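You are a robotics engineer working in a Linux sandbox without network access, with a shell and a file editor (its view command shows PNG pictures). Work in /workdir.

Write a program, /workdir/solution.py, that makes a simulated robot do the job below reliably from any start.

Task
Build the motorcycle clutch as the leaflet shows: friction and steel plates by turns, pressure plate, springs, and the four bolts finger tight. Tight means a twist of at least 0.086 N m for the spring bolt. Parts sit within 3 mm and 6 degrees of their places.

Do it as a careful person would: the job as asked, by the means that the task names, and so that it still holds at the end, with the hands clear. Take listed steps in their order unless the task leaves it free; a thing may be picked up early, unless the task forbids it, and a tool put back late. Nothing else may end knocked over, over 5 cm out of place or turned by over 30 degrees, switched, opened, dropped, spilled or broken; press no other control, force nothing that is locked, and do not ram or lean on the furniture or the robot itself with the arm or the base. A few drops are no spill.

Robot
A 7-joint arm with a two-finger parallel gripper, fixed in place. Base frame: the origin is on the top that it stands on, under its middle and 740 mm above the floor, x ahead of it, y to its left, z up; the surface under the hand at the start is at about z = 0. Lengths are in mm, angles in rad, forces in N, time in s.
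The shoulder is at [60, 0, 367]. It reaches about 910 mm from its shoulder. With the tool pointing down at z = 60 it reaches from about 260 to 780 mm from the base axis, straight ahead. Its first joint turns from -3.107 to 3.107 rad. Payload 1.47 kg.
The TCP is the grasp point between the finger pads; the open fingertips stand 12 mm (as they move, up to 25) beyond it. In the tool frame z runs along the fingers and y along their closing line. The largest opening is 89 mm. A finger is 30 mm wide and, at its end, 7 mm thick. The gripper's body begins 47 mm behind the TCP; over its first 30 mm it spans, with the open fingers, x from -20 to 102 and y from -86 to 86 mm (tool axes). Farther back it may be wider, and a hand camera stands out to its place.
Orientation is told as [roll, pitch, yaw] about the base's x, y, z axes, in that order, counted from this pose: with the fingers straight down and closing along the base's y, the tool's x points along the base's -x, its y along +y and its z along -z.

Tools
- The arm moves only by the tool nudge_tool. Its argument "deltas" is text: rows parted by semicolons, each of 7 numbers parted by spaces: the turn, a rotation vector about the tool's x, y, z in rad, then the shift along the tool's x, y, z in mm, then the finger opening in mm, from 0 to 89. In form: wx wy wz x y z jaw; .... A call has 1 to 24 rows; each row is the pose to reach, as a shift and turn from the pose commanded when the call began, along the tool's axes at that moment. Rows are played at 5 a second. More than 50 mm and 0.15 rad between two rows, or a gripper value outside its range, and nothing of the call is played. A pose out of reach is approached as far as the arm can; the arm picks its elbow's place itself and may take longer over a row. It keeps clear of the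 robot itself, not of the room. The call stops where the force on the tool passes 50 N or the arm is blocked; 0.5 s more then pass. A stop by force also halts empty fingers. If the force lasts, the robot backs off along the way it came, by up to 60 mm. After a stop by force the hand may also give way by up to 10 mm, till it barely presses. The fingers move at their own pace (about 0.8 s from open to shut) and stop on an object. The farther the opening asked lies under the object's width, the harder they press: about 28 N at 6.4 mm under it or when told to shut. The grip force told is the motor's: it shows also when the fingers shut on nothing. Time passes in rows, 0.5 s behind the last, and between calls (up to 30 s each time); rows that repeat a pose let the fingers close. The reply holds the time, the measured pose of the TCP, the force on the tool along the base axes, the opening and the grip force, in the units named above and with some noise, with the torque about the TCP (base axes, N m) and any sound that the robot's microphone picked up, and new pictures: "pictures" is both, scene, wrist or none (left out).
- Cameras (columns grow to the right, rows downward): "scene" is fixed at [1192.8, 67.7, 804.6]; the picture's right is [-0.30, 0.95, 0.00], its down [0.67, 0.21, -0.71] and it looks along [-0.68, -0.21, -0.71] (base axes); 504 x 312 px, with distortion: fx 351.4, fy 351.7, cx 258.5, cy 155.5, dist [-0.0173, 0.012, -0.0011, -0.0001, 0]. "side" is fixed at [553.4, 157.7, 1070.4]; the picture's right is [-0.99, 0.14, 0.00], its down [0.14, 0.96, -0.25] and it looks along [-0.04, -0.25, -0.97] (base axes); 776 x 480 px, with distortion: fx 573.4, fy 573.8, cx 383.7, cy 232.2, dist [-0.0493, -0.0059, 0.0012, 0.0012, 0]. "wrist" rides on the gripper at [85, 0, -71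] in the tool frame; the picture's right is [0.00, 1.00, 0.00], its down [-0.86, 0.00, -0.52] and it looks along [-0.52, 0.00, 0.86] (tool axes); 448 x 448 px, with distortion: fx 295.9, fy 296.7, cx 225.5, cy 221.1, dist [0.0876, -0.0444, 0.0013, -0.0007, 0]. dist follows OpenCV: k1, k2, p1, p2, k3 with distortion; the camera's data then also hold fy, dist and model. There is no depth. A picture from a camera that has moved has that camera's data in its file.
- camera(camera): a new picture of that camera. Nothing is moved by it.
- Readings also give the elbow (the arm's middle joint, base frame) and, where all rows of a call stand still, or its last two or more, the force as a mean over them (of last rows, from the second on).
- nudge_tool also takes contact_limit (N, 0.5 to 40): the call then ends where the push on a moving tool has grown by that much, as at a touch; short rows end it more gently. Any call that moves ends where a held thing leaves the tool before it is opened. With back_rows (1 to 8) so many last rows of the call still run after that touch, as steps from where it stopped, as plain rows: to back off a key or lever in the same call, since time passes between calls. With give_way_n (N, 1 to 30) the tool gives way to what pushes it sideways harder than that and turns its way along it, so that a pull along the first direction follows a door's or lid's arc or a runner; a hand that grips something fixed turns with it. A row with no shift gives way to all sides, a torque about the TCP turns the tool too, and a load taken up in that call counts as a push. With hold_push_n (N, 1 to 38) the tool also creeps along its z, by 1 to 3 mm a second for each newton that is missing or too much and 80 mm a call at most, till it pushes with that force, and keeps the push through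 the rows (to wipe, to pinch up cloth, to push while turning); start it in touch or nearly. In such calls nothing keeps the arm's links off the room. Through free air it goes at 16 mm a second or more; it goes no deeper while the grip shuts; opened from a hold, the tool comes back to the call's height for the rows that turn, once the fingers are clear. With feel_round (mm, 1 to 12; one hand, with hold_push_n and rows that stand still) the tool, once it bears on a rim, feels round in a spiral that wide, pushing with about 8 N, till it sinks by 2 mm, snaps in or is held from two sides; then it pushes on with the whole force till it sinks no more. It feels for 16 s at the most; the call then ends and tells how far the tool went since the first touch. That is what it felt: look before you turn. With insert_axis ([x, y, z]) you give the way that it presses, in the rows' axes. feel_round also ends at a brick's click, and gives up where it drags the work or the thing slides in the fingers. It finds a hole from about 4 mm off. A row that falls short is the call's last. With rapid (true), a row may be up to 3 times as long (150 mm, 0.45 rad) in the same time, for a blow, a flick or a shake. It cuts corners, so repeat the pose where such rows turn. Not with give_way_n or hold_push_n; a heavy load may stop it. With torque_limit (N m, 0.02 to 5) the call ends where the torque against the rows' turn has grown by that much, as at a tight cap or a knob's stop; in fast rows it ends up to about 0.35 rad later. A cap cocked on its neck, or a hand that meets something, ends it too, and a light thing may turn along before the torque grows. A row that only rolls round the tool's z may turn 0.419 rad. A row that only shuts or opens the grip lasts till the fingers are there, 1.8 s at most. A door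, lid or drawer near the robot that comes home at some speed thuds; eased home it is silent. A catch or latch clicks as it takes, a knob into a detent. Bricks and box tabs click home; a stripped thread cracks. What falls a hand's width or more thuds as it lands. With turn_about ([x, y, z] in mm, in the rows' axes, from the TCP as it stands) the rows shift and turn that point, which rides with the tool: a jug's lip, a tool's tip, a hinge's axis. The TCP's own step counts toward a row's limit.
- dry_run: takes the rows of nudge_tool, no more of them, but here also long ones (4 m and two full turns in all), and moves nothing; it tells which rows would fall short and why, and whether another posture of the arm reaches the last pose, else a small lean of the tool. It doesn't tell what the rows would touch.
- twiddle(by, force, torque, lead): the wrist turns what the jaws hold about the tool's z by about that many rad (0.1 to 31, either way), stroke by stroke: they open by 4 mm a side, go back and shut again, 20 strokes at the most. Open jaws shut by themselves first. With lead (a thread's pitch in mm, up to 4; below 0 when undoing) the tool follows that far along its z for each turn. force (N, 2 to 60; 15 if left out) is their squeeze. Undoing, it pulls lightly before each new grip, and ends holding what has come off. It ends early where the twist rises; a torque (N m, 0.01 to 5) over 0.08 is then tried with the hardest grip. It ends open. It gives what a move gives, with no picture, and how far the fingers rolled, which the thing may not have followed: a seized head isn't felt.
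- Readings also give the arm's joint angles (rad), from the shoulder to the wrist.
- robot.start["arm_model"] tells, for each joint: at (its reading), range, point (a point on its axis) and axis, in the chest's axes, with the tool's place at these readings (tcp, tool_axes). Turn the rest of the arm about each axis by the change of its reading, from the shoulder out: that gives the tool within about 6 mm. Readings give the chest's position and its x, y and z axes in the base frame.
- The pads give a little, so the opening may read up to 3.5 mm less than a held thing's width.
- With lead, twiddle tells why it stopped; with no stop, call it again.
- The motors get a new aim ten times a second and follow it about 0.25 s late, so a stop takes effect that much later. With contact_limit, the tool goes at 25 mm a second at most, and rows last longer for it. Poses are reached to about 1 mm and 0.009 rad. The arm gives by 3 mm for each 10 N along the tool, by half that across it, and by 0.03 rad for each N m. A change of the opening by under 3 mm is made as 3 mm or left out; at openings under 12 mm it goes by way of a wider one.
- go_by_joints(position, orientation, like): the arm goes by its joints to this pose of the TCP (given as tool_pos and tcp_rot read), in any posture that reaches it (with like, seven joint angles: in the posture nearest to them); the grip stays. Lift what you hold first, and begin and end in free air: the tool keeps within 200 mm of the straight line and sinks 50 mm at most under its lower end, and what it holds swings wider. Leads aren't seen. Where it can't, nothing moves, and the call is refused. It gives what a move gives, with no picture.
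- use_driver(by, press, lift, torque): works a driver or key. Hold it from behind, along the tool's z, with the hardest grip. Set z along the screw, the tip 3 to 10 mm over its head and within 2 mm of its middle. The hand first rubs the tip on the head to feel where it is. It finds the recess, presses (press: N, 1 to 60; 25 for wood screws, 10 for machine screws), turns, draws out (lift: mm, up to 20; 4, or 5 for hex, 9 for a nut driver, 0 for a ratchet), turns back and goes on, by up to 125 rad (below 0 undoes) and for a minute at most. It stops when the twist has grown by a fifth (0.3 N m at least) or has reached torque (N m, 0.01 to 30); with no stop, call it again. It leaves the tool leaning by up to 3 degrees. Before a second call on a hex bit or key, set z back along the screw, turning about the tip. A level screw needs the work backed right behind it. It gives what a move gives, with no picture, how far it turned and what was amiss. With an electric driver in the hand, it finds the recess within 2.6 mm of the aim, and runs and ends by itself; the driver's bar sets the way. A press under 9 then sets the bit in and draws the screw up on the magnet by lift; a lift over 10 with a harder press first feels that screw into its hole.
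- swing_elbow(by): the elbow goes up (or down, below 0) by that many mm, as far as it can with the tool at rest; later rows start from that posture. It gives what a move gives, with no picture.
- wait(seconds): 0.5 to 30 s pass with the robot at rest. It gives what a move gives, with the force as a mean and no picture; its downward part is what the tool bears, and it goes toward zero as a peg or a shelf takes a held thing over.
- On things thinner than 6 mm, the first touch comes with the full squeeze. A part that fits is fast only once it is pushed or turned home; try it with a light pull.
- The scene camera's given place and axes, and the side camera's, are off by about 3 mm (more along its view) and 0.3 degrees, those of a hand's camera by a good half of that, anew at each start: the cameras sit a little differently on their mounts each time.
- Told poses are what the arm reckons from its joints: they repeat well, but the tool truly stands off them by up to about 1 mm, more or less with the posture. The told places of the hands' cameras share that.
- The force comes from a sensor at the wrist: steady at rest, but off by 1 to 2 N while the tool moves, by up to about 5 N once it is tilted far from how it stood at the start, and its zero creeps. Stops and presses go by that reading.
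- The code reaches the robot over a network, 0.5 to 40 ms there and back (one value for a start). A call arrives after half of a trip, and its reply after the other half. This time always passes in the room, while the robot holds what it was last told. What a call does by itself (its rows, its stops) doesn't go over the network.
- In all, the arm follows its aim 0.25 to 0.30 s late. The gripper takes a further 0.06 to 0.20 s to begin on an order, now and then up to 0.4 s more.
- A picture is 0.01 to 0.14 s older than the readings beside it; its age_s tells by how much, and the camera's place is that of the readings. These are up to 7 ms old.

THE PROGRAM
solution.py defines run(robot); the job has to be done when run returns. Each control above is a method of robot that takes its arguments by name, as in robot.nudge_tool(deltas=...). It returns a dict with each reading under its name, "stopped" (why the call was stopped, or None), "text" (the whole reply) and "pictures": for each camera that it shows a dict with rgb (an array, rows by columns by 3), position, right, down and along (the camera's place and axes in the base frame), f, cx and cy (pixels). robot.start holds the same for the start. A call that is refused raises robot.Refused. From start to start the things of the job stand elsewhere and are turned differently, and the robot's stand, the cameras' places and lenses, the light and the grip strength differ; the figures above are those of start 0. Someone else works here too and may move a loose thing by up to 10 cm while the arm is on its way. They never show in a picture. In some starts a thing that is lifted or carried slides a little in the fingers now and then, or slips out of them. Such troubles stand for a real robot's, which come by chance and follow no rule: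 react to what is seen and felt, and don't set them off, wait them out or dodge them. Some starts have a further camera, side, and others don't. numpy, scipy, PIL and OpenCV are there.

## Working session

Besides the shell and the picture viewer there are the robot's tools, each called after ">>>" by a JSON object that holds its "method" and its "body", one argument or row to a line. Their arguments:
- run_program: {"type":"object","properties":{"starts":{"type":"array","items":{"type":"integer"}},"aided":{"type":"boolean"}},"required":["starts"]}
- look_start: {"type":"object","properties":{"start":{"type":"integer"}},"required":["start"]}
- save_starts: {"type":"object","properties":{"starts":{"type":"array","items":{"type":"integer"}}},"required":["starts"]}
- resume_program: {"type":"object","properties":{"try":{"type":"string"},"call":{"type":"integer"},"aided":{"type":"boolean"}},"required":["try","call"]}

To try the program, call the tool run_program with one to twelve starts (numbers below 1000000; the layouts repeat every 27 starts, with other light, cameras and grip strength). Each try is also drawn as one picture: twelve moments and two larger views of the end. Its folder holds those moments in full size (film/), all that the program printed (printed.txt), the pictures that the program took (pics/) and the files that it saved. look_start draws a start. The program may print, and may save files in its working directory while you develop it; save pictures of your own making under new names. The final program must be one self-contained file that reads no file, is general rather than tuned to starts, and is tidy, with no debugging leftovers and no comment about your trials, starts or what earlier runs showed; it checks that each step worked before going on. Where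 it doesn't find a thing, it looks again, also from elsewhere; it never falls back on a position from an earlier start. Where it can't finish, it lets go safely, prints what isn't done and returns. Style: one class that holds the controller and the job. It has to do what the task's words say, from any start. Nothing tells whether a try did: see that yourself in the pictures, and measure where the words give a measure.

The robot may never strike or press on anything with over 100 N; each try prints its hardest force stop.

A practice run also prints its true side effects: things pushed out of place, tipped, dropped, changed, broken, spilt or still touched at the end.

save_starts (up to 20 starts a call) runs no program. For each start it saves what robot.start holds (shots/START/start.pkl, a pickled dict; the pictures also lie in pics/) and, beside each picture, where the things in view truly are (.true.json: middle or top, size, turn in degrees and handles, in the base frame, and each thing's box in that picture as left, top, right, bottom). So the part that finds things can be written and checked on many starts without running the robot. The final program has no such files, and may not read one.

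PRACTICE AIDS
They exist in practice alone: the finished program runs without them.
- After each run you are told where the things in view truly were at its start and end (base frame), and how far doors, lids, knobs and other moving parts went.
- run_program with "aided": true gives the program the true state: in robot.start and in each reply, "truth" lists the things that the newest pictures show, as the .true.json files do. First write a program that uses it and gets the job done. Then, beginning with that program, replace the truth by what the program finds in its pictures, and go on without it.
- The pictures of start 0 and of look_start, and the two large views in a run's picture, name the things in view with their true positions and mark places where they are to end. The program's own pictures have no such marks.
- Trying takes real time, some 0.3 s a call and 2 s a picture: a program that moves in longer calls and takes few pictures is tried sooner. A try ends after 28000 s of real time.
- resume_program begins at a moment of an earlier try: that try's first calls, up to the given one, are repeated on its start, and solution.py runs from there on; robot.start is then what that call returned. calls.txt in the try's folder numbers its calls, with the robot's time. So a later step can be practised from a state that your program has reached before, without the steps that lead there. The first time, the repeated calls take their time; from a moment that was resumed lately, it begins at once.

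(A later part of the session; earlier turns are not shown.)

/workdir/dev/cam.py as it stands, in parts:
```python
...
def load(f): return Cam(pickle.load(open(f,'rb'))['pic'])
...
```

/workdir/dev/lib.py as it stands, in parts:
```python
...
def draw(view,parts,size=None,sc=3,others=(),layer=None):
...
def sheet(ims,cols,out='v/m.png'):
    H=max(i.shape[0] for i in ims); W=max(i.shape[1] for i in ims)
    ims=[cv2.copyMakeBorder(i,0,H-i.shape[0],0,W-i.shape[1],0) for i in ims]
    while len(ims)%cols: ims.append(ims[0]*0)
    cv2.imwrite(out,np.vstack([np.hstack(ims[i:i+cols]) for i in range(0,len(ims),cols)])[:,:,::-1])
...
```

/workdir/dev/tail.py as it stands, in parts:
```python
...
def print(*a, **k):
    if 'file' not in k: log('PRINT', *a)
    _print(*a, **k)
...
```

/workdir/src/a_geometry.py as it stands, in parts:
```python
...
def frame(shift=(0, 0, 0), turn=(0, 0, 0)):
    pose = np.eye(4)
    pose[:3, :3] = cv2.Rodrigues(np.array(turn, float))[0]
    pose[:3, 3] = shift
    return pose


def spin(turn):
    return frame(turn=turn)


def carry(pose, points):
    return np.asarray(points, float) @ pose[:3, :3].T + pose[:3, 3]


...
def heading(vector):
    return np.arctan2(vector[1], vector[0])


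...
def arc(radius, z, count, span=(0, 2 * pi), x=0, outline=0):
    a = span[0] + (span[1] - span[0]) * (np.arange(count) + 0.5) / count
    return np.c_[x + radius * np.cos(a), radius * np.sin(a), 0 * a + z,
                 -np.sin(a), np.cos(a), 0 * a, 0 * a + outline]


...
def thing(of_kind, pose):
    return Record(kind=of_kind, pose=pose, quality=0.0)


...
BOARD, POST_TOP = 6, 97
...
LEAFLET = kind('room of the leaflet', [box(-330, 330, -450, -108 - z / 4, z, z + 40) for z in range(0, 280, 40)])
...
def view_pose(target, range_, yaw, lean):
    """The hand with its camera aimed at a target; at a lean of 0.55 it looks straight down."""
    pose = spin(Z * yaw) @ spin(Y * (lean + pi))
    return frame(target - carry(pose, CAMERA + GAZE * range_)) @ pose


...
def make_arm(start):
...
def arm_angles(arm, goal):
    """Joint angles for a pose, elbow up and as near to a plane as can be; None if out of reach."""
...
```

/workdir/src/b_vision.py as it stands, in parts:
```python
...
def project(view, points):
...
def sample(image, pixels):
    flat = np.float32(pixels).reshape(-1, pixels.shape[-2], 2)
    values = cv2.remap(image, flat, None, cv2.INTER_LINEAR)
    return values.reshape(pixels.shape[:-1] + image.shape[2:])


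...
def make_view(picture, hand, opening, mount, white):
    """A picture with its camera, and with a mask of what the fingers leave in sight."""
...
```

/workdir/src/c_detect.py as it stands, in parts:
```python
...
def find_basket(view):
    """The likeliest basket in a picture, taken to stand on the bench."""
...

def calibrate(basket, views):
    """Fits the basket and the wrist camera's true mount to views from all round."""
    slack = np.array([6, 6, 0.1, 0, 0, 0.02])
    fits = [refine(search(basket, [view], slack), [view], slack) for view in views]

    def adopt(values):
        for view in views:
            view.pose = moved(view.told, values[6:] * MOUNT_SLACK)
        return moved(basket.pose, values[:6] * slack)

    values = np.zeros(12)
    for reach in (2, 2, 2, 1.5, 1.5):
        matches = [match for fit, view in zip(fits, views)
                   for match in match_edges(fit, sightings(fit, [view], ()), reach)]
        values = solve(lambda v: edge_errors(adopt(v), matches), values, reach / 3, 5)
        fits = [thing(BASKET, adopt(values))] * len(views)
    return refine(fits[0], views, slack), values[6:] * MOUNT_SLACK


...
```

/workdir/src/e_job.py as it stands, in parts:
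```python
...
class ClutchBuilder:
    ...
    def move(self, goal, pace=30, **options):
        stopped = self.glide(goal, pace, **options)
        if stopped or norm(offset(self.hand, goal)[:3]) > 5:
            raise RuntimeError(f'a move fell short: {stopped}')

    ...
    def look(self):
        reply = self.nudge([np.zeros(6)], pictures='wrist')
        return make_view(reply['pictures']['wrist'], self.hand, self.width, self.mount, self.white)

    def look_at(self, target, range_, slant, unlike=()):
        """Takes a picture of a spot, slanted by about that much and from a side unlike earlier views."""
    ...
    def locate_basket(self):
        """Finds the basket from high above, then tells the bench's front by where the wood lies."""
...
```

```bash
cd /workdir; cat src/d_plan.py src/e_job.py; cat dev/tail.py
```

```text
# ---------------------------------------------------------------- ways to hold a part

def grasp(part, cost, point, closing, up, lean, shift, depths, width, spare):
    """One way to take a part; depths are the least and the best depth of the point in the pads."""
    return Record(cost=cost, least=depths[0], depth=depths[1], width=width, opening=width + spare,
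                  pose=grasp_pose(carry(part.pose, point), closing, up, lean, shift, depths[1], width))


def ring_grasps(ring):
    """Pinches of the rim, across a tab or a tooth."""
    radius, width = (52.2, 21) if ring.kind is FRICTION else (47.7, 17)
    up = ring.pose[:3, 2] * np.sign(ring.pose[2, 2])
    for k, side, roll, pitch in product(range(8), (1, -1), (0, 0.15, -0.15, 0.3, -0.3), (0, 0.12, -0.12)):
        way = carry(spin(Z * k * pi / 4), X)
        rise = width / 2 * abs(roll) + 10 * abs(pitch)
        yield grasp(ring, 15 * abs(roll) + 30 * abs(pitch), radius * way, side * ring.pose[:3, :3] @ way, up,
                    [roll, pitch, 0], 0, (rise - 1.5, rise + 3.5), width, 9)


def boss_grasps(plate):
    """Grips of the pressure plate's boss."""
    for k, pitch in product(range(16), (0, 0.15, -0.15, 0.3, -0.3, 0.45, -0.45, 0.6, -0.6, 0.7, -0.7)):
        shift = -12 * pitch
        height = 1.5 + (15 - abs(shift)) * np.sin(abs(pitch))
        yield grasp(plate, 10 * abs(pitch), height * Z, carry(spin(Z * k * pi / 8), Y), Z,
                    Y * pitch, shift, (-1, 0), 20.8, 12)


def small_grasps(part):
    """Grips of a spring's coils, a standing bolt's head or a lying bolt's flange."""
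    axis = part.pose[:3, 2] * (np.sign(part.pose[2, 2]) if part.kind is SPRING else 1)
    if axis[2] > 0.75:
        top = 11 * np.sign(part.pose[2, 2])
        width, pitches = (17, (0, 0.2, -0.2, 0.45, -0.45)) if part.kind is SPRING else (13.5, (0, 0.2, -0.2))
        for k, pitch, shift in product(range(24), pitches, (0, 8, -8)):
            closing = np.cross(axis, part.pose[:3, :3] @ carry(spin(Z * k * pi / 12), Y))
            if part.kind is SPRING or k % 4 == 0 or abs(axis[2]) > 0.97:
                depth = (9 if part.kind is SPRING else 6.5) - 6 * abs(pitch)
                corner = part.kind is BOLT and (k % 4 > 0) + (k % 4 == 2)
                yield grasp(part, 15 * abs(pitch) + abs(shift) / 2 + 2 * corner, top * Z, closing, axis,
                            Y * pitch, shift, (4.5, depth), width, 9)
    else:
        closing = np.cross(axis, Z)
        point, width = (0 * Z, 17) if part.kind is SPRING else (Z, 19)
        for side, pitch, shift in product((1, -1), np.arange(-1.2, 1.21, 0.15), (0, 4.5, -4.5, 9, -9)):
            yield grasp(part, 6 * abs(abs(pitch) - 0.75) + abs(shift) / 9, point, side * closing / norm(closing),
                        Z, Y * pitch, shift, (3, 7), width, 8)


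def grasps(part):
    return (ring_grasps if part.kind in RINGS else boss_grasps if part.kind is PRESSURE else small_grasps)(part)


def cheapest(options, surcharge):
    """The option with the least cost and surcharge; dear ones are not even looked at."""
    best, least = None, np.inf
    for option in sorted(options, key=lambda option: option.cost):
        if option.cost + 1 > least:
            break
        total = option.cost + surcharge(option, least - option.cost)
        if total < least:
            best, least, option.total = option, total, total
    return best


# ---------------------------------------------------------------- the robot and its job

CRUISE = 135


class ClutchBuilder:
    def __init__(self, robot):
        self.robot, self.arm = robot, make_arm(robot.start)
        self.mount, self.white = np.zeros(6), np.ones(3)
        self.fixed, self.loose, self.fitted = [thing(STAND, frame())], [], []
        self.basket = self.bench = self.held = None
        self.opening = 89
        self.note(robot.start)

    # ------------------------------------------------------------ moving

    def note(self, reply):
        self.hand = frame(reply['tool_pos'])
        self.hand[:3, :3] = Rotation.from_euler('xyz', reply['tcp_rot']).as_matrix() * [-1, 1, -1]
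        self.angles, self.width = np.array(reply['joint angles']), reply['gripper_width']
        return reply

    def nudge(self, steps, **options):
        rows = ('%.4f %.4f %.4f %.3f %.3f %.3f %.1f' % (*step[3:], *step[:3], self.opening) for step in steps)
        return self.note(self.robot.nudge_tool(deltas='; '.join(rows), **options))

    def glide(self, goal, pace=30, **options):
        """Goes straight to a pose at so many mm a row; tells why it stopped short, if it did."""
        while True:
            step = offset(self.hand, goal)
            rows = int(max(norm(step[:3]) / pace, norm(step[3:]) / 0.12)) + 1
            stopped = self.nudge([step * (k + 1) / rows for k in range(min(rows, 24))], **options)['stopped']
            if stopped or rows <= 24:
                return stopped

    def move(self, goal, pace=30, **options):
        stopped = self.glide(goal, pace, **options)
        if stopped or norm(offset(self.hand, goal)[:3]) > 5:
            raise RuntimeError(f'a move fell short: {stopped}')

    def settle(self, goal, within=0.3):
        """Takes up the joints' play till the hand is right at a pose."""
        for _ in range(6):
            error = offset(self.hand, goal)
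            if norm(error[:3]) < within and norm(error[3:]) < 0.012:
                return
            self.move(goal)

    def set_opening(self, opening):
        self.opening = opening
        self.nudge([np.zeros(6)] * 4)

    def things(self, *without):
        return [other for other in self.fixed + self.fitted + self.loose
                if not any(other is left_out for left_out in without)]

    def clearance(self, pose, opening, things, held=None):
        """The hand's least distance from things and the bench, with more asked of its upper parts."""
        points = hand_points(round(opening))
        if held:
            points = np.vstack([points, carry(held.pose, held.kind.edges[::3, :3])])
        margins, points = np.clip(-points[:, 2] / 12, 0, 15), carry(pose, points)
        bench = np.where(margins > 0, points[:, 2] - BOARD, 30)
        return (np.minimum(gaps(points, things), bench) - margins).min()

    def arm_is_clear(self, angles):
        joints = arm_pose(self.arm, angles)[1]
        points = np.vstack([np.linspace(joints[2], joints[4], 7), joints[6]])
        grown = points[:, None] + 60 * np.vstack([np.eye(3), -np.eye(3)])
        return gaps(grown, self.fixed).min() > 0 and grown[..., 2].min() > 30

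    def posture(self, pose):
        angles = arm_angles(self.arm, pose)
        return angles if angles is not None and self.arm_is_clear(angles) else None

    def way_up(self, pose, opening, things, held=None):
        """A pose above everything on the bench with a free straight way from this one, or None."""
        points = hand_points(round(opening))
        if held:
            points = np.vstack([points, carry(held.pose, held.kind.edges[::3, :3])])
        rise = CRUISE - carry(pose, points)[:, 2].min()
        if rise <= 0:
            return pose
        outward = (pose[:3, 3] - self.arm.points[0]) * [1, 1, 0]
        outward /= norm(outward)
        back = -pose[:3, 2] / max(-pose[2, 2], 0.6)
        for way in (Z, back * [1, 1, 0] + Z, Z + 0.8 * outward, Z - 0.6 * outward):
            steps = [frame(way * rise * share) @ pose for share in (0.1, 0.25, 0.45, 0.7, 1)]
            if (all(self.clearance(step, opening, things, held) > 0.5 for step in steps)
                    and self.posture(steps[-1]) is not None):
                return steps[-1]
        return None

    def swing(self, goal):
        """Goes by the joints between two poses in free air."""
        angles = self.posture(goal)
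        way = np.linspace(self.angles, angles, 14)[1:-1]
        if any(self.clearance(arm_pose(self.arm, step)[0], self.opening, self.fixed, self.held) < 3
               or not self.arm_is_clear(step) for step in way):
            print('DETOUR')
        turn = Rotation.from_matrix(goal[:3, :3] * [-1, 1, -1]).as_euler('xyz')
        reply = self.note(self.robot.go_by_joints(
            position=goal[:3, 3].tolist(), orientation=turn.tolist(), like=angles.tolist()))
        if reply['stopped']:
            raise RuntimeError(f'a move fell short: {reply["stopped"]}')

    def travel(self, goal, *without):
        """Goes up, over and down to a pose."""
        things = self.things(*without)
        start, end = (self.way_up(pose, self.opening, things, self.held) for pose in (self.hand, goal))
        if end is None:
            raise RuntimeError('no free way')
        if start is not self.hand:
            self.move(frame(Z * 100) @ self.hand if start is None else start)
        self.swing(end)
        if end is not goal:
            self.move(goal)

    # ------------------------------------------------------------ looking

    def look(self):
        reply = self.nudge([np.zeros(6)], pictures='wrist')
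        return make_view(reply['pictures']['wrist'], self.hand, self.width, self.mount, self.white)

    def look_at(self, target, range_, slant, unlike=()):
        """Takes a picture of a spot, slanted by about that much and from a side unlike earlier views."""
        things, options = self.things(), []
        for yaw, lean in product(np.arange(12) * pi / 6, (-0.15, 0.1, 0.3, 0.55, 0.8, 1.0)):
            pose = view_pose(target, range_, yaw, lean)
            gaze = pose[:3, :3] @ GAZE
            cost = 10 * abs(abs(lean - 0.55) - slant) + norm(offset(self.hand, pose)[3:]) + 2 * abs(lean)
            cost += sum(30 * max(0, 0.75 - norm(gaze + towards(view, target))) for view in unlike)
            options.append(Record(pose=pose, cost=cost))

        def surcharge(option, _):
            eye = Record(pose=option.pose @ frame(CAMERA))
            blind = hidden(eye, target + 14 * np.array([X, -X, Y, -Y]), self.fixed).mean()
            angles = self.posture(option.pose) if self.clearance(option.pose, 89, things) > 12 else None
            if angles is None or self.way_up(option.pose, 89, things) is None:
                return np.inf
            return 25 * blind + arm_strain(angles)

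        option = cheapest(options, surcharge)
        if option is None:
            raise RuntimeError('no place to look from')
        self.travel(option.pose)
        return self.look()

    def locate_basket(self):
        """Finds the basket from high above, then tells the bench's front by where the wood lies."""
        self.move(frame(Z * max(0, 400 - self.hand[2, 3])) @ self.hand)
        for azimuth, reach in product((0, -0.5, 0.5), (500, 700)):
            self.swing(view_pose(carry(spin(Z * azimuth), X * reach), 560, azimuth + pi, 0.55 + (reach - 500) / 800))
            basket = find_basket(self.look())
            if basket and basket.quality > 0.3:
                spot = basket.pose[:3, 3]
                self.swing(view_pose(spot, 520, heading(spot) + pi, 0.6))
                view = self.look()
                basket = find_basket(view)
                if basket and basket.quality > 0.35:
                    break
        else:
            raise LookupError('the basket is not to be seen')
        hub = np.median(sample(view.rgb, project(view, carry(basket.pose, arc(16, 70, 24)[:, :3]))), 0)
        self.white = self.white * hub / hub[1]
        view = self.look()
        behind = np.array(list(product(range(-80, 81, 10), range(-210, -120, 10), [0])), float)
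        self.bench = min((basket.pose @ spin(Z * k * pi / 2) for k in range(4)),
                         key=lambda pose: ground([view], carry(pose, behind)).mean())
        self.basket = basket
        self.fixed += [basket, thing(LEAFLET, self.bench)]
        return view

    def calibrate_camera(self, first):
        views, spot = [first], self.basket.pose[:3, 3] + 60 * Z
        azimuth = heading(spot - self.arm.points[0])
        for turn, lean, range_ in ((0, 0.5, 260), (0, 0.05, 180), (1.4, 0.1, 195), (2.6, 0, 210),
                                   (-1.4, 0.1, 195), (-2.6, 0, 210)):
            pose = view_pose(spot, range_, azimuth + pi + turn, lean)
            if self.posture(pose) is not None and self.clearance(pose, 89, self.fixed) > 8:
                self.travel(pose)
                views.append(self.look())
        basket, self.mount = calibrate(self.basket, views)
        if basket.quality < 0.45:
            raise LookupError('the views of the basket do not agree')
        self.basket.pose = basket.pose

    def survey(self, kinds, wide=False):
        """Looks over the bench and notes the loose parts of these kinds."""
        self.set_opening(89)
        if kinds is PLATES:
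            spots, range_ = [(-260, 60), (260, 60)], 400
        else:
            spots, range_ = [(-150, 200), (0, 170), (150, 200)], 300
        if wide:
            spots = list(product((-330, -110, 110, 330), (-40, 180)))
        self.loose = [part for part in self.loose if part.kind not in kinds]
        for spot in spots:
            self.take_stock([self.look_at(carry(self.bench, [*spot, 10]), range_, 0.3 * wide)], kinds)

    def take_stock(self, views, kinds):
        """Adds the loose parts in some views to those that are known."""
        others = self.fixed + self.fitted
        if kinds is PLATES:
            found = [part for part in find_plates(views, PLATES, 18, others) if part.quality > 0.27]
        else:
            found = [fit_small(of_kind, spot, views, others)
                     for of_kind in kinds for spot in tinted_spots(views[0], of_kind, 14, others)
                     if self.on_bench(spot)]
            found = [part for part in found if part.quality > 0.17]
        for part in found:
            same = [known for known in self.loose if norm((known.pose - part.pose)[:2, 3]) < 14]
            if all(part.quality > known.quality for known in same):
                self.loose = [known for known in self.loose if not any(known is old for old in same)] + [part]

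    def on_bench(self, spot):
        along, out, _ = carry(inv(self.bench), spot)
        return abs(along) < 480 and -130 < out < 270

    def inspect(self, part):
        """Looks closely at a known part and at what is around it; None if it is not there."""
        spot, small = part.pose[:3, 3], part.kind in SMALL
        self.set_opening(89)
        views = [self.look_at(spot, 190 if small else 260, 0.45 if small else 0.2)]
        if small:
            views.append(self.look_at(spot, 190, 0.45, views))
        near = [other for other in self.loose
                if other is part or small and other.kind in SMALL and norm(other.pose[:3, 3] - spot) < 60]
        self.loose, others = [other for other in self.things(*near) if other.kind in PLATES + SMALL
                              and not any(other is done for done in self.fitted)], self.fixed + self.fitted
        if small:
            for of_kind in SMALL:
                for blot in (blot for view in views for blot in tinted_spots(view, of_kind, spot[2], others)):
                    if norm(blot - spot) < 60 and gaps(blot[None], self.loose)[0] > 3:
                        found = fit_small(of_kind, blot, views, others)
                        if found.quality > 0.22 and gaps(found.pose[None, :3, 3], self.loose)[0] > 0:
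                            self.loose.append(found)
        else:
            found = refine(search(part, views, [8, 8, 6, 0.1, 0.1, 0.15], others), views, LYING, others)
            if found.quality > 0.3:
                self.loose.append(found)
        found = [other for other in self.loose if other.kind is part.kind and norm(other.pose[:3, 3] - spot) < 25]
        return min(found, key=lambda other: norm(other.pose[:3, 3] - spot), default=None), views

    def find(self, of_kind):
        """The next loose part of a kind, freshly seen, and the views of it."""
        kinds = SMALL if of_kind in SMALL else PLATES
        for wide in (None, False, True):
            if wide is not None:
                self.survey(kinds, wide)
            known = [part for part in self.loose if part.kind is of_kind]
            for part in sorted(known, key=lambda part: -part.quality):
                part, views = self.inspect(part)
                if part:
                    return part, views
        raise LookupError(f'no {of_kind.name} is to be seen')

    # ------------------------------------------------------------ planning

    def plan_release(self, held, width, site, budget=np.inf):
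        """Where the hand lets a part go into its place, as low as the fingers have room."""
        of_kind, things = held.kind, self.fixed + self.fitted
        turns = of_kind.order if of_kind in PLATES else 24
        rises = np.arange(*{'friction plate': (74, 83), 'steel plate': (74, 83), 'pressure plate': (88, 101),
                            'spring': (site[2, 3] + 2, 99), 'bolt': (103, 104)}[of_kind.name], 1.5) - site[2, 3]
        flip = spin(X * pi * (of_kind is not BOLT and held.pose[2, 2] > 0))
        azimuth, options = heading(site[:3, 3] - self.arm.points[0]), []
        for k in range(turns):
            target = site @ spin(Z * 2 * pi * k / turns) @ flip
            pose = target @ inv(held.pose)
            cost = 1.5 * abs((heading(pose[:3, 1]) - azimuth + 3 * pi / 2) % (2 * pi) - pi)
            options.append(Record(cost=cost, target=target, pose=pose))

        def surcharge(option, _):
            if option.cost > budget:
                return np.inf
            for rise in rises:
                pose = frame(Z * rise) @ option.pose
                room = min(self.clearance(pose, opening, things) for opening in (width, width + 7))
                if room > 0.8:
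                    break
            else:
                return np.inf
            angles, option.rise = self.posture(pose), rise
            if angles is None or self.way_up(frame(Z * (125 - site[2, 3])) @ option.pose, width, things) is None:
                return np.inf
            return arm_strain(angles) + (rise - rises[0]) / 3 + max(0, 2.5 - room)

        return cheapest(options, surcharge)

    def plan_grasp(self, part, views, site, failed):
        """The best way to take a part that also lets it be set in its place."""
        things, options = self.things(part), list(grasps(part))
        azimuth = heading(part.pose[:3, 3] - self.arm.points[0])
        for option in options:
            option.cost += abs((heading(option.pose[:3, 1]) - azimuth + 3 * pi / 2) % (2 * pi) - pi)
            option.cost += sum(8 for pose in failed if norm(offset(pose, option.pose) / [30, 30, 30, .5, .5, .5]) < 1)

        def surcharge(option, budget):
            points = carry(option.pose, hand_points(round(option.opening)))
            points = points[points[:, 2] < 20]
            sunk = (ground(views, points) + 1 - points[:, 2]).max(initial=0) if len(points) else 0
            back = sunk / -option.pose[2, 2]
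            if option.depth - back < option.least:
                return np.inf
            pose = option.pose = option.pose @ frame(-Z * back)
            option.depth -= back
            room = min(self.clearance(pose @ frame(-Z * out), option.opening, things) for out in (0, 12, 30, 60))
            cost = back + 1.5 * max(0, 4 - room)
            if room < 0.5 or cost > budget:
                return np.inf
            held, lifted = thing(part.kind, inv(pose) @ part.pose), frame(Z * 16) @ pose
            angles = self.posture(pose)
            if (angles is None or self.way_up(pose @ frame(-Z * 60), option.opening, things) is None
                    or self.way_up(lifted, option.width, things, held) is None):
                return np.inf
            cost += arm_strain(angles)
            release = self.plan_release(held, option.width, site, 2 * (budget - cost))
            return cost + release.total / 2 if release else np.inf

        return cheapest(options, surcharge)

    # ------------------------------------------------------------ handling

    def pick(self, part, views, site, failed):
        plan = self.plan_grasp(part, views, site, failed)
        if plan is None:
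            raise RuntimeError(f'no way to take the {part.kind.name}')
        failed.append(plan.pose)
        hold, others = inv(plan.pose) @ part.pose, self.fixed + self.fitted
        self.set_opening(plan.opening)
        self.travel(plan.pose @ frame(-Z * 60))
        for back in (25, 8):
            view = self.look()
            seen = refine(search(part, [view], [2.5, 2.5, 2.5, 0, 0, 0], others), [view], [0.1] * 6, others)
            seen = refine(thing(part.kind, seen.pose), [view], [1, 1, 1, 0.01, 0.01, 0.02], others)
            if seen.quality < 0.15:
                raise RuntimeError(f'the {part.kind.name} has moved')
            part.pose = seen.pose
            self.move(part.pose @ inv(hold) @ frame(-Z * back), 15, contact_limit=6)
        goal = part.pose @ inv(hold)
        self.settle(goal @ frame(-Z * 8), 0.5)
        self.glide(goal, 2.5, contact_limit=3)
        self.held = thing(part.kind, inv(self.hand) @ part.pose)
        self.set_opening(0)
        self.loose = [other for other in self.loose if other is not part]
        if abs(self.width - plan.width) > 3:
            raise RuntimeError(f'the grip on the {part.kind.name} is {self.width} mm wide')
        self.held.pose[1, 3] = hold[1, 3]
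        self.move(frame(Z * 16) @ self.hand, 8)

    def measure_held(self, view):
        """Finds the part in the fingers, where it may have slid."""
        part = thing(self.held.kind, view.hand @ self.held.pose)
        seen = refine(search(part, [view], [3, 3, 3, 0.06, 0.06, 0.06]), [view], [1, 1, 1, 0.03, 0.03, 0.03])
        self.held = thing(seen.kind, inv(view.hand) @ seen.pose)
        self.held.quality = seen.quality
        return seen

    def aim(self, seat):
        """Sights the held part and the basket in one picture; gives the hand's pose with the part seated."""
        view = self.look()
        part = self.measure_held(view)
        basket = refine(self.basket, [view], [1.5, 1.5, 1, 0.001, 0.001, 0.005], self.fitted + [part])
        return basket.pose @ seat @ inv(self.held.pose)

    def place(self, site):
        of_kind = self.held.kind
        self.measure_held(self.look())
        plan = self.plan_release(self.held, self.width, site)
        if plan is None:
            raise RuntimeError(f'no way to set the {of_kind.name} in')
        seat = inv(self.basket.pose) @ plan.target
        above = POST_TOP - site[2, 3] - of_kind.solids[:, 6].min()
        self.travel(frame(Z * (above + 22)) @ plan.pose)
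        self.move(frame(Z * (above + 5)) @ self.aim(seat), 10, contact_limit=5)
        goal = self.aim(seat)
        self.settle(frame(Z * (above + 2)) @ goal)
        if of_kind in RINGS:
            self.move(frame(Z * (plan.rise + 6)) @ goal, 5, contact_limit=4)
            self.settle(frame(Z * (plan.rise + 5)) @ goal, 0.5)
        self.glide(frame(Z * (plan.rise - 2 * (of_kind is BOLT))) @ goal, 2, contact_limit=3)
        self.short = (self.hand - goal)[2, 3] - plan.rise
        self.set_opening(self.width + 7)
        self.held = None
        if of_kind is not BOLT:
            self.move(frame(Z * 30) @ self.hand, 10)

    def tighten(self, site):
        for _ in range(5):
            reply = self.note(self.robot.twiddle(by=31, force=15, torque=0.12, lead=1.0))
            if reply['stopped']:
                break
        self.opening = self.width
        self.move(frame(Z * 30) @ self.hand, 10)

    def fit(self, of_kind, seat):
        site, failed = self.basket.pose @ seat, []
        part, views = self.find(of_kind)
        self.pick(part, views, site, failed)
        self.place(site)
        if of_kind is BOLT:
            self.tighten(site)
        self.fitted.append(thing(of_kind, site))
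        self.check(of_kind, site)

    def check(self, of_kind, site):
        view = self.look_at(self.basket.pose[:3, 3] + 70 * Z, 220, 0.3)

    def build(self):
        self.calibrate_camera(self.locate_basket())
        self.survey(PLATES)
        self.fixed += [thing(RAILS, frame(part.pose[:3, 3] * [1, 1, 0], Z * heading(self.bench[:3, 0])))
                       for part in self.loose if part.kind in RINGS]
        self.survey(SMALL)
        for of_kind, seat in STEPS:
            self.fit(of_kind, seat)


STEPS = ([(RINGS[k % 2], frame(Z * (51 + 2.3 * k))) for k in range(7)] + [(PRESSURE, frame(Z * 76))]
         + [(SPRING, frame(POSTS[k] + 87 * Z)) for k in (0, 2, 1, 3)]
         + [(BOLT, frame(POSTS[k] + POST_TOP * Z)) for k in (0, 2, 1, 3)])


def run(robot):
    ClutchBuilder(robot).build()


# ---- development logging
import pickle as _pk, time as _t, traceback as _tb, os as _os, sys as _sys
np.set_printoptions(precision=1, suppress=True, linewidth=200)
_L = open('log.txt', 'w', buffering=1); _S = Record(n=0, calls=0, t0=_t.time(), t=0, truth=None, depth=0)
def log(*a): print('%4d %5.0f' % (_S.calls, _S.t), '  ' * _S.depth, *a, file=_L)
def _f(x):
    if isinstance(x, np.ndarray) and x.shape == (4, 4):
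        return '<%.1f %.1f %.1f|y%.0f t%.1f>' % (*x[:3, 3], np.degrees(heading(x[:3, 1])) - 90, np.degrees(tilt(x)))
    if isinstance(x, Record):
        if hasattr(x, 'kind'): return '%s%sq%.2f' % (x.kind.name[:3], _f(x.pose), x.quality)
        if hasattr(x, 'told'): return 'v%d' % x.n
        if hasattr(x, 'name'): return x.name
        return '{' + ' '.join('%s=%s' % (k, _f(v)) for k, v in vars(x).items()) + '}'
    if isinstance(x, (list, tuple)): return '[' + ' '.join(map(_f, x)) + ']'
    if isinstance(x, float): return '%.2f' % x
    return str(x)
class _Robot:
    def __init__(s, r): s.r = r; s.start = r.start; s.Refused = r.Refused
    def __getattr__(s, name):
        def call(**kw):
            _S.calls += 1
            try: d = getattr(s.r, name)(**kw)
            except Exception as e: log('REFUSED', name, e); raise
            _S.t = d.get('t', _S.t); _S.truth = d.get('truth', _S.truth); _S.last = d
            if d.get('stopped') or name == 'twiddle' or 'sound' in d.get('text', '') or 'heard' in d.get('text', ''):
                log('*', name, d.get('stopped'), d.get('tool_pos'), 'F', d.get('contact_force'), 'w', d.get('gripper_width'), {k: v for k, v in d.items() if k not in _KEYS})
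            if name == 'go_by_joints' and abs(np.array(d['joint angles']) - kw['like']).max() > .3: log('POSTURE', np.round(kw['like'], 2).tolist(), d['joint angles'])
            return d
        return call
_KEYS = ['t', 'tool_pos', 'tcp_rot', 'contact_force', 'torque', 'gripper_width', 'grip_force', 'joint angles', 'elbow', 'chest position', 'chest axes', 'stopped', 'text', 'pictures', 'truth', 'mean force', "joints allow a turn about the tool's z of"]
def _wrap(name, after=None):
    f = getattr(ClutchBuilder, name)
    def g(self, *a, **k):
        t = _t.process_time(); _S.depth += 1
        try: r = f(self, *a, **k)
        except Exception as e:
            _S.depth -= 1; log(name, 'RAISED', repr(e)); raise
        _S.depth -= 1
        if name == 'plan_release' and _sys._getframe(1).f_code.co_name == 'surcharge': return r
        log(name, _f(r) if r is not None else '', _f(after(self)) if after else '', '(%.0fs)' % (_t.process_time() - t) if _t.process_time() - t > 3 else '')
        return r
    setattr(ClutchBuilder, name, g)
_look = ClutchBuilder.look
def _look2(self):
    v = _look(self); _S.n += 1; v.n = _S.n
    _pk.dump(dict(pic=_S.last['pictures']['wrist'], hand=self.hand, jaw=self.width, mount=self.mount, white=self.white, truth=_S.last.get('truth'), by=_sys._getframe(1).f_code.co_name,
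                  call=_S.calls, things=[(t.kind.name, t.pose.copy()) for t in self.things()], held=self.held and (self.held.kind.name, self.held.pose.copy())), open('v%03d.pkl' % _S.n, 'wb'))
    return v
ClutchBuilder.look = _look2
def _err(self):
    if not _S.truth or not self.held: return ''
    p = (self.hand @ self.held.pose)[:3, 3]; T = _S.truth['things'] if isinstance(_S.truth, dict) else _S.truth
    t = min(T, key=lambda t: norm(t['centre'] - p)); return 'true-est %s tilt %s' % (t['centre'] - p, t['tilt'])
for _n, _a in dict(locate_basket=lambda s: [s.basket, s.bench], calibrate_camera=lambda s: [s.basket, s.mount * [1, 1, 1, 1e3, 1e3, 1e3]], survey=lambda s: s.loose,
                   inspect=None, plan_grasp=None, plan_release=None, pick=lambda s: [s.width, s.held, s.angles], measure_held=lambda s: [s.held, s.width, 'v%d' % _S.n, _err(s)],
                   place=lambda s: [s.hand, getattr(s, 'short', 0), s.angles], tighten=None, check=lambda s: 'v%d' % _S.n, is_seated=lambda s: 'v%d' % _S.n, insert_bolt=None, recover=None, let_go=None).items():
    if hasattr(ClutchBuilder, _n): _wrap(_n, _a)
_fit = ClutchBuilder.fit
def _fit2(self, of_kind, seat):
    log('=====', of_kind.name, len(self.fitted))
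    _pk.dump({k: v for k, v in vars(self).items() if k not in ('robot',)}, open('state%d.pkl' % _S.calls, 'wb'))
    return _fit(self, of_kind, seat)
ClutchBuilder.fit = _fit2
_print = print
def print(*a, **k):
    if 'file' not in k: log('PRINT', *a)
    _print(*a, **k)
def run(robot):
    b = ClutchBuilder(_Robot(robot))
    try:
        if _os.path.exists('/workdir/dev/hook.py'): exec(open('/workdir/dev/hook.py').read(), globals(), dict(b=b))
        else: b.build()
    except Exception:
        _tb.print_exc(file=_L); _print('CRASH', _tb.format_exc()[-150:])
    _print('fitted', len(b.fitted), 'real', round(_t.time() - _S.t0))
```

```bash
cd /workdir; ls dev; rm -f dev/hook.py; dev/mk; cat dev/lib.py; ls runs | tail -5
```

```text
base.py
cal.pkl
cal3.npy
cam.py
e1.py
e2.py
e3.py
e4.py
e5.py
e6.py
e7.py
e8.py
fitb.py
lib.py
mk
mont.py
ovg.py
pk.py
t1.py
t10.py
t11.py
t2.py
t3.py
t4.py
t5.py
t6.py
t7.py
t8.py
t9.py
tail.py
vis0.py
import glob, pickle, json, os, time
src=''.join(open(f).read() for f in sorted(glob.glob('/workdir/src/*.py')))
exec(compile(src,'src','exec'))
np.set_printoptions(precision=2,suppress=True,linewidth=170)
def pose_of(d):
    T=np.eye(4); T[:3,:3]=d['R']; T[:3,3]=d['p']; return T
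def old_view(f,mount=np.zeros(6),white=np.ones(3)):
    d=pickle.load(open(f,'rb')); v=make_view(d['pic'],pose_of(d),d.get('jaw',89),mount,white); v.d=d; return v
def draw(view,parts,size=None,sc=3,others=(),layer=None):
    im=np.clip(view.rgb if layer is None else np.dstack([view.layers[layer]*2.5]*3),0,255).astype(np.uint8)
    im=(im*(0.6+0.4*view.free[...,None])).astype(np.uint8)
    im=cv2.resize(im,None,fx=sc,fy=sc,interpolation=cv2.INTER_CUBIC)
    for p in parts:
        e=visible_edges(p,view,others)
        if len(e):
            for u in edge_pixels(view,p.pose,e)[0]: cv2.circle(im,tuple(np.round((u+.5)*sc-.5).astype(int)),1 if sc>1.5 else 0,(255,0,0),-1)
    if size:
        c=project(view,parts[0].pose[:3,3]+(70*Z if parts[0].kind is BASKET else 0))*sc
        im=cv2.getRectSubPix(im,(int(size*sc),int(size*sc)),tuple(np.clip(c,0,447*sc).tolist()))
    return im
def label(im,t):
    cv2.putText(im,t,(3,14),0,0.45,(255,255,0),1); return im
def sheet(ims,cols,out='v/m.png'):
    H=max(i.shape[0] for i in ims); W=max(i.shape[1] for i in ims)
    ims=[cv2.copyMakeBorder(i,0,H-i.shape[0],0,W-i.shape[1],0) for i in ims]
    while len(ims)%cols: ims.append(ims[0]*0)
    cv2.imwrite(out,np.vstack([np.hstack(ims[i:i+cols]) for i in range(0,len(ims),cols)])[:,:,::-1])
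def truth(s):
    T={}
    for f in glob.glob(f'/workdir/shots/{s%27}/pics/*.true.json'):
        for t in json.load(open(f))['things']: T[(t['name'],tuple(t['centre']))]=t
    return list(T.values())
STARTS=[1,3,4,5,8,10,13,17,20,22,23,26]
def residuals(part,views,groups,others=(),reach=2):
    """mean signed residual (mm, along the in-plane outward normal of the edge) per group"""
    out={}
    for v in views:
        e=visible_edges(part,v,others)
        if len(e)<5: continue
        px,n=edge_pixels(v,part.pose,e); q,w=nearest_edges(v.layers[part.kind.layer],px,n,reach)
        r=((q-px)*n).sum(1)
        for name,(sel,dirn) in groups.items():
            k=sel(e)&(w>.5); d=dirn(e)
            g=((project(v,carry(part.pose,e[:,:3]+d*.1))-px)*n).sum(1)*10
            k&=abs(g)>0.6*abs(g).max()
            out.setdefault(name,[]).extend((r[k]/g[k]).tolist())
    return out
rad=lambda e: e[:,:3]*[1,1,0]/norm(e[:,:2],axis=1,keepdims=True)
rr=lambda e: norm(e[:,:2],axis=1)
def report(R):
    for k,v in R.items():
        if len(v): print('%-10s n=%4d q25 %.2f med %.2f q75 %.2f'%(k,len(v),*np.percentile(v,[25,50,75])))
009_start4
009_start5
009_start8
010_start3
011_start3
```

>>> {"method": "run_program", "body": {
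  "starts": [2],
  "aided": true
}}

```text
start 2: the program ran to its end; ended at 6 s after 3 calls; force stops 0; side effects: none; picture: runs/012_start2/film.png
truly, at the start (base frame, mm): friction plate middle [709.0, -204.0, 18.0], turned 135.0 degrees; steel plate middle [447.0, 67.0, 17.0], turned 137.0 degrees; friction plate middle [595.0, -317.0, 18.0], turned 135.0 degrees; steel plate middle [329.0, -44.0, 17.0], turned 133.0 degrees; friction plate middle [818.0, -313.0, 18.0], turned 135.0 degrees; steel plate middle [337.0, 168.0, 17.0], turned 135.0 degrees; friction plate middle [705.0, -426.0, 18.0], turned 135.0 degrees; pressure plate middle [233.0, 64.0, 18.0], turned 139.0 degrees; clutch spring middle [581.0, -149.0, 11.0], turned -159.0 degrees; clutch spring middle [607.0, -99.0, 17.0], turned 121.0 degrees; clutch spring middle [566.0, -111.0, 11.0], turned -35.0 degrees; clutch spring middle [512.0, -4.0, 17.0], turned -103.0 degrees; spring bolt middle [697.0, -74.0, 11.0], turned 16.0 degrees; spring bolt middle [651.0, -21.0, 11.0], turned 89.0 degrees; spring bolt middle [581.0, -42.0, 17.0], turned -2.0 degrees; spring bolt middle [589.0, 47.0, 11.0], turned -61.0 degrees
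truly, at the end (base frame, mm): friction plate middle [709.0, -204.0, 18.0], turned 135.0 degrees; steel plate middle [447.0, 67.0, 17.0], turned 137.0 degrees; friction plate middle [595.0, -317.0, 18.0], turned 135.0 degrees; steel plate middle [329.0, -44.0, 17.0], turned 133.0 degrees; friction plate middle [818.0, -313.0, 18.0], turned 135.0 degrees; steel plate middle [337.0, 168.0, 17.0], turned 135.0 degrees; friction plate middle [705.0, -426.0, 18.0], turned 135.0 degrees; pressure plate middle [233.0, 64.0, 18.0], turned 139.0 degrees; clutch spring middle [581.0, -149.0, 11.0], turned -159.0 degrees; clutch spring middle [607.0, -99.0, 17.0], turned 121.0 degrees; clutch spring middle [566.0, -111.0, 11.0], turned -35.0 degrees; clutch spring middle [512.0, -4.0, 17.0], turned -103.0 degrees; spring bolt middle [697.0, -74.0, 11.0], turned 16.0 degrees; spring bolt middle [651.0, -21.0, 11.0], turned 89.0 degrees; spring bolt middle [581.0, -42.0, 17.0], turned -2.0 degrees; spring bolt middle [589.0, 47.0, 11.0], turned -61.0 degrees
CRASH .py", line 140, in linspace
    delta = np.subtract(stop, start, dtype=type(dt))
TypeError: unsupported operand type(s) for -: 'NoneType' and 'float'

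fitted 0 real 4
```

```bash
cd /workdir; cat runs/012_start2/log.txt | tail -30; python3 - <<'E'
exec(open('dev/lib.py').read())
d=pickle.load(open('shots/2/start.pkl','rb'))
arm=make_arm(d)
for az in (0,-.5,.5):
  for reach in (500,700):
    for rg in (560,500,450):
      g=view_pose(carry(spin(Z * az), X * reach), rg, az + pi, 0.55 + (reach - 500) / 800)
      print(az,reach,rg,g[:3,3],arm_angles(arm,g))
print(d['arm_model'])
E
```

```text
   3     6  locate_basket RAISED TypeError("unsupported operand type(s) for -: 'NoneType' and 'float'")
Traceback (most recent call last):
  File "solution.py", line 1131, in run
    else: b.build()
          ~~~~~~~^^
  File "solution.py", line 1042, in build
    self.calibrate_camera(self.locate_basket())
                          ~~~~~~~~~~~~~~~~~~^^
  File "solution.py", line 1094, in g
    try: r = f(self, *a, **k)
             ~^^^^^^^^^^^^^^^
  File "solution.py", line 788, in locate_basket
    self.swing(view_pose(spot, 520, heading(spot) + pi, 0.6))
    ~~~~~~~~~~^^^^^^^^^^^^^^^^^^^^^^^^^^^^^^^^^^^^^^^^^^^^^^^
  File "solution.py", line 728, in swing
    way = np.linspace(self.angles, angles, 14)[1:-1]
          ~~~~~~~~~~~^^^^^^^^^^^^^^^^^^^^^^^^^
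TypeError: unsupported operand type(s) for -: 'NoneType' and 'float'
0 500 560 [462.16   0.   455.14] [ 0.   -0.68  0.    2.48 -0.    0.79  0.  ]
0 500 500 [462.43   0.   395.13] [ 0.   -0.65  0.    2.63 -0.    0.61  0.  ]
0 500 450 [462.65   0.   345.12] [ 0.   -0.59  0.    2.74 -0.    0.44  0.  ]
0 700 560 [550.73   0.   431.63] [-0.   -0.43  0.    2.53 -0.    0.24  0.  ]
0 700 500 [565.84   0.   373.55] [-0.   -0.28  0.    2.58 -0.    0.04  0.  ]
0 700 450 [578.43   0.   325.15] [-0.   -0.12  0.    2.6  -0.   -0.13  0.  ]
-0.5 500 560 [ 405.58 -221.57  455.14] [-0.58 -0.64 -0.01  2.46  0.06  0.78 -0.11]
-0.5 500 500 [ 405.82 -221.7   395.13] [-0.57 -0.62 -0.01  2.61  0.06  0.6  -0.12]
-0.5 500 450 [ 406.01 -221.81  345.12] [-0.56 -0.55 -0.02  2.72  0.07  0.43 -0.14]
-0.5 700 560 [ 483.31 -264.04  431.63] [-0.52 -0.4  -0.03  2.5   0.12  0.24 -0.16]
-0.5 700 500 [ 496.57 -271.28  373.55] [-0.45 -0.25 -0.08  2.55  0.2   0.04 -0.23]
-0.5 700 450 [ 507.62 -277.31  325.15] [-0.01 -0.11 -0.5   2.56  0.27 -0.13 -0.31]
0.5 500 560 [405.58 221.57 455.14] [ 0.58 -0.64  0.01  2.46 -0.06  0.78  0.11]
0.5 500 500 [405.82 221.7  395.13] [ 0.57 -0.62  0.01  2.61 -0.06  0.6   0.13]
0.5 500 450 [406.01 221.81 345.12] [ 0.56 -0.55  0.02  2.72 -0.07  0.43  0.14]
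0.5 700 560 [483.31 264.04 431.63] [ 0.52 -0.4   0.04  2.5  -0.12  0.24  0.16]
0.5 700 500 [496.57 271.28 373.55] [ 0.45 -0.25  0.08  2.55 -0.2   0.04  0.23]
0.5 700 450 [507.62 277.31 325.15] [ 0.01 -0.11  0.5   2.56 -0.27 -0.13  0.31]
{'at': [1.19939, -0.85207, -1.01159, 2.34921, -0.70599, 1.39242, -2.60141], 'range': [[-3.05433, 3.05433], [-2.02458, 2.05949], [-3.05433, 3.05433], [-0.05236, 3.15905], [-3.05433, 3.05433], [-1.65806, 3.10669], [-3.05433, 3.05433]], 'point': [[60.0, 0.0, 0.0], [60.0, 0.0, 0.0], [-20.0, -205.5, 193.0], [28.1, -204.5, 213.9], [352.1, -69.2, 211.0], [352.1, -69.2, 211.0], [417.3, -30.3, 114.0]], 'axis': [[0.0, 0.0, 1.0], [-0.9318, 0.3629, 0.0], [-0.2732, -0.7013, 0.6584], [-0.2918, 0.7126, 0.638], [0.8444, 0.5052, -0.178], [-0.5135, 0.8581, -0.0006], [-0.0002, -0.0008, -1.0]], 'slides': [False, False, False, False, False, False, False], 'tcp': [417.3, -30.4, -35.8], 'tool_axes': [[-1.0, 0.001, 0.0002], [0.001, 1.0, -0.0008], [-0.0002, -0.0008, -1.0]]}
```

```bash
cd /workdir; python3 - <<'E'
exec(open('dev/lib.py').read())
d=pickle.load(open('shots/2/start.pkl','rb'))
arm=make_arm(d)
v=pickle.load(open('runs/012_start2/v001.pkl','rb'))
view=make_view(v['pic'],v['hand'],89,np.zeros(6),np.ones(3))
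b=find_basket(view); print(b.pose[:3,3],b.quality)
spot=b.pose[:3,3]
g=view_pose(spot, 520, heading(spot) + pi, 0.6); print(g[:3,3],arm_angles(arm,g))
print(d['joint angles'])
for k in d: print(k, type(d[k]))
sheet([draw(view,[b],sc=1.5)],1)
E
```

```text
[ 480.08 -173.14    0.  ] 0.5161256281591957
[ 425.18 -153.34  412.74] [-0.4  -0.72 -0.01  2.65  0.05  0.61 -0.09]
[1.199, -0.852, -1.012, 2.349, -0.705, 1.393, -2.601]
stopped <class 'NoneType'>
text <class 'str'>
t <class 'float'>
tool_pos <class 'list'>
tcp_rot <class 'list'>
contact_force <class 'list'>
torque <class 'list'>
gripper_width <class 'float'>
grip_force <class 'float'>
joint angles <class 'list'>
elbow <class 'list'>
chest position <class 'list'>
chest axes <class 'list'>
pictures <class 'dict'>
arm_model <class 'dict'>
```

View /workdir/v/m.png

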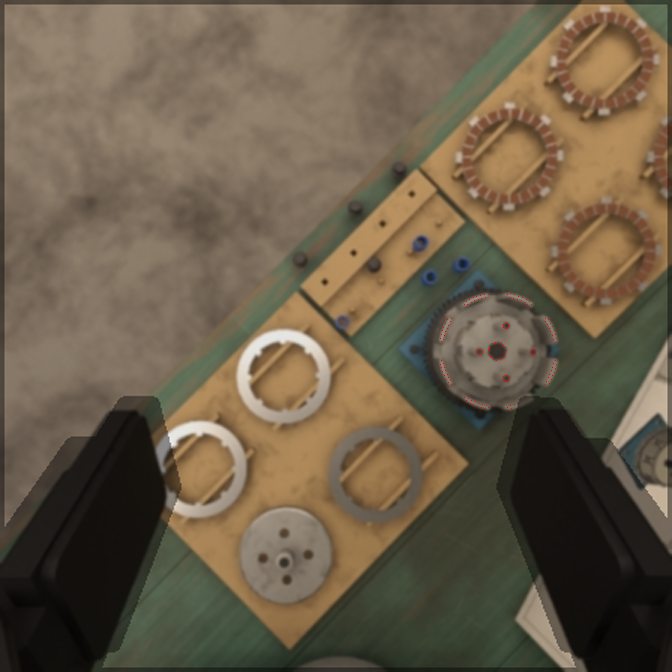

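```bash
cd /workdir; ls runs/012_start2 runs/012_start2/film | head -30; python3 - <<'E'
from PIL import Image
import glob
a=Image.open('runs/012_start2/film.png'); print(a.size)
E
```

```text
runs/012_start2:
calls.txt
film
film.png
log.txt
pics
printed.txt
solution.py
v001.pkl

runs/012_start2/film:
00_0s.png
01_0s.png
02_0s.png
03_6s.png
04_6s.png
05_6s.png
06_6s.png
07_6s.png
08_6s.png
09_6s.png
10_6s.png
11_6s.png
(1280, 1000)
```

View /workdir/runs/012_start2/film.png

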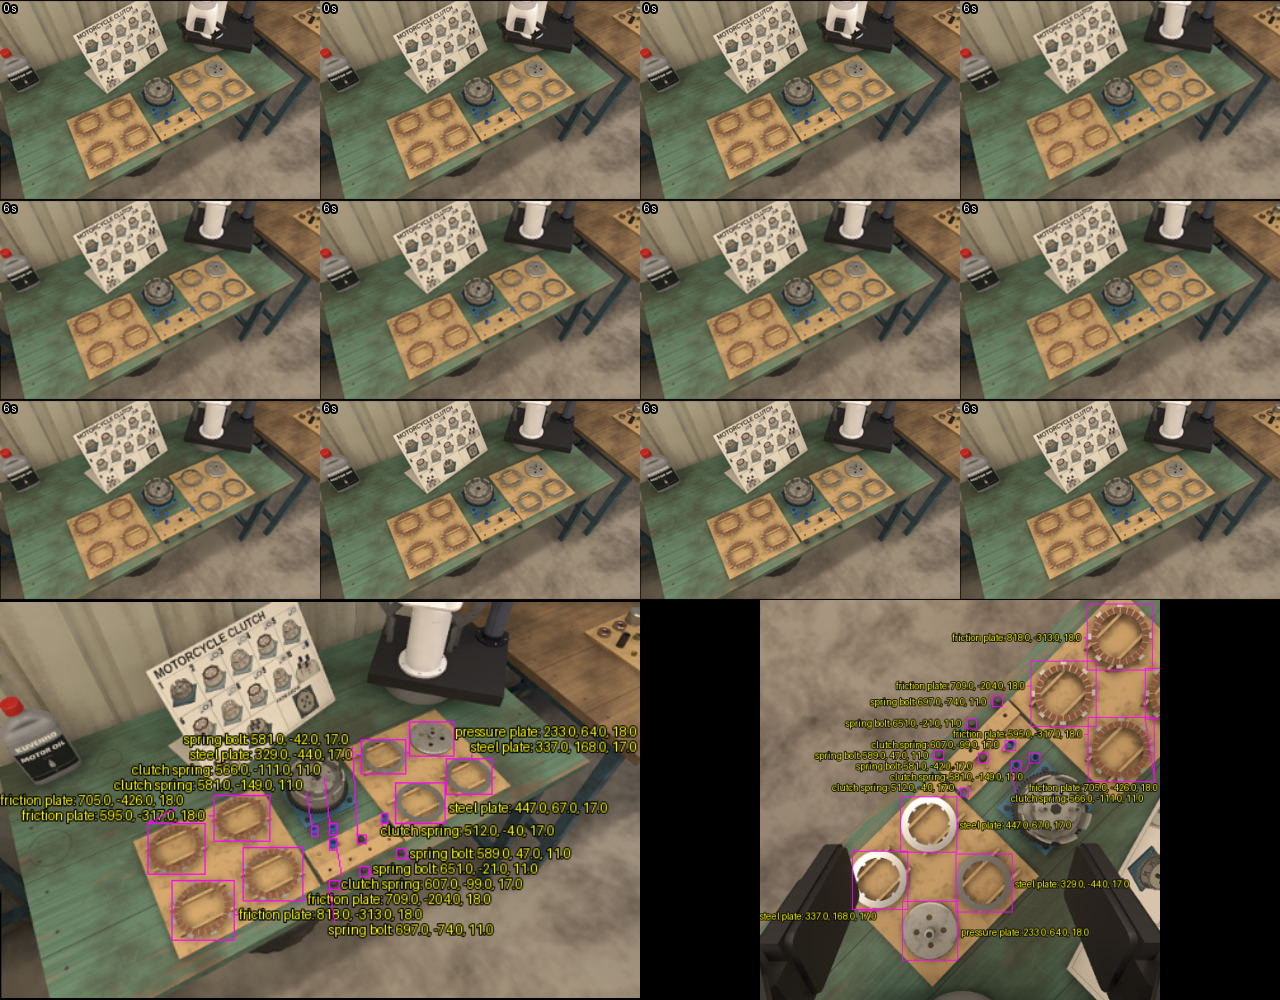

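```bash
cd /workdir; python3 - <<'E'
import re
p='src/e_job.py'; s=open(p).read()
a=s.index("    def locate_basket"); b=s.index("    def calibrate_camera")
s=s[:a]+'''    def locate_basket(self):
        """Finds the basket from high above, then tells the bench's front by where the wood lies."""
        self.move(frame(Z * max(0, 400 - self.hand[2, 3])) @ self.hand)
        for reach, azimuth in product((520, 700), (0, -0.5, 0.5)):
            basket = find_basket(self.look_at(carry(spin(Z * azimuth), X * reach), 560, 0, yaws=[azimuth + pi]))
            if basket and basket.quality > 0.3:
                view = self.look_at(basket.pose[:3, 3], 520, 0)
                basket = find_basket(view)
                if basket and basket.quality > 0.35:
                    break
        else:
            raise LookupError('the basket is not to be seen')
        hub = np.median(sample(view.rgb, project(view, carry(basket.pose, arc(16, 70, 24)[:, :3]))), 0)
        self.white = self.white * hub / hub[1]
        view = self.look()
        self.basket, self.bench = basket, find_front(view, basket)
        self.fixed += [basket, thing(LEAFLET, self.bench)]
        return view

'''+s[b:]
s=s.replace("def look_at(self, target, range_, slant, unlike=()):","def look_at(self, target, range_, slant, unlike=(), yaws=np.arange(12) * pi / 6):")
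s=s.replace("product(np.arange(12) * pi / 6, (-0.15, 0.1, 0.3, 0.55, 0.8, 1.0))","product(yaws, (-0.15, 0.1, 0.3, 0.55, 0.7, 0.85, 1.0))")
open(p,'w').write(s)
p='src/c_detect.py'; s=open(p).read()
s=s.replace('''def calibrate(''','''def find_front(view, basket):
    """The basket's pose, turned so that y points to the bench's front: the boards lie that way."""
    grid = np.array(list(product(range(-400, 401, 10), range(-200, 201, 10), [BOARD])), float)
    expected = (abs(grid[:, 0]) > 115) * (grid[:, 1] > -90) - 2.0 * (grid[:, 1] < -120)
    wood = (view.tints['wood'] - 0.3) * view.free
    return max((basket.pose @ spin(Z * k * pi / 2) for k in range(4)),
               key=lambda pose: sample(wood, project(view, carry(pose, grid))) @ expected)


def calibrate(''')
open(p,'w').write(s)
E
dev/mk
```

```text
(no output)
```

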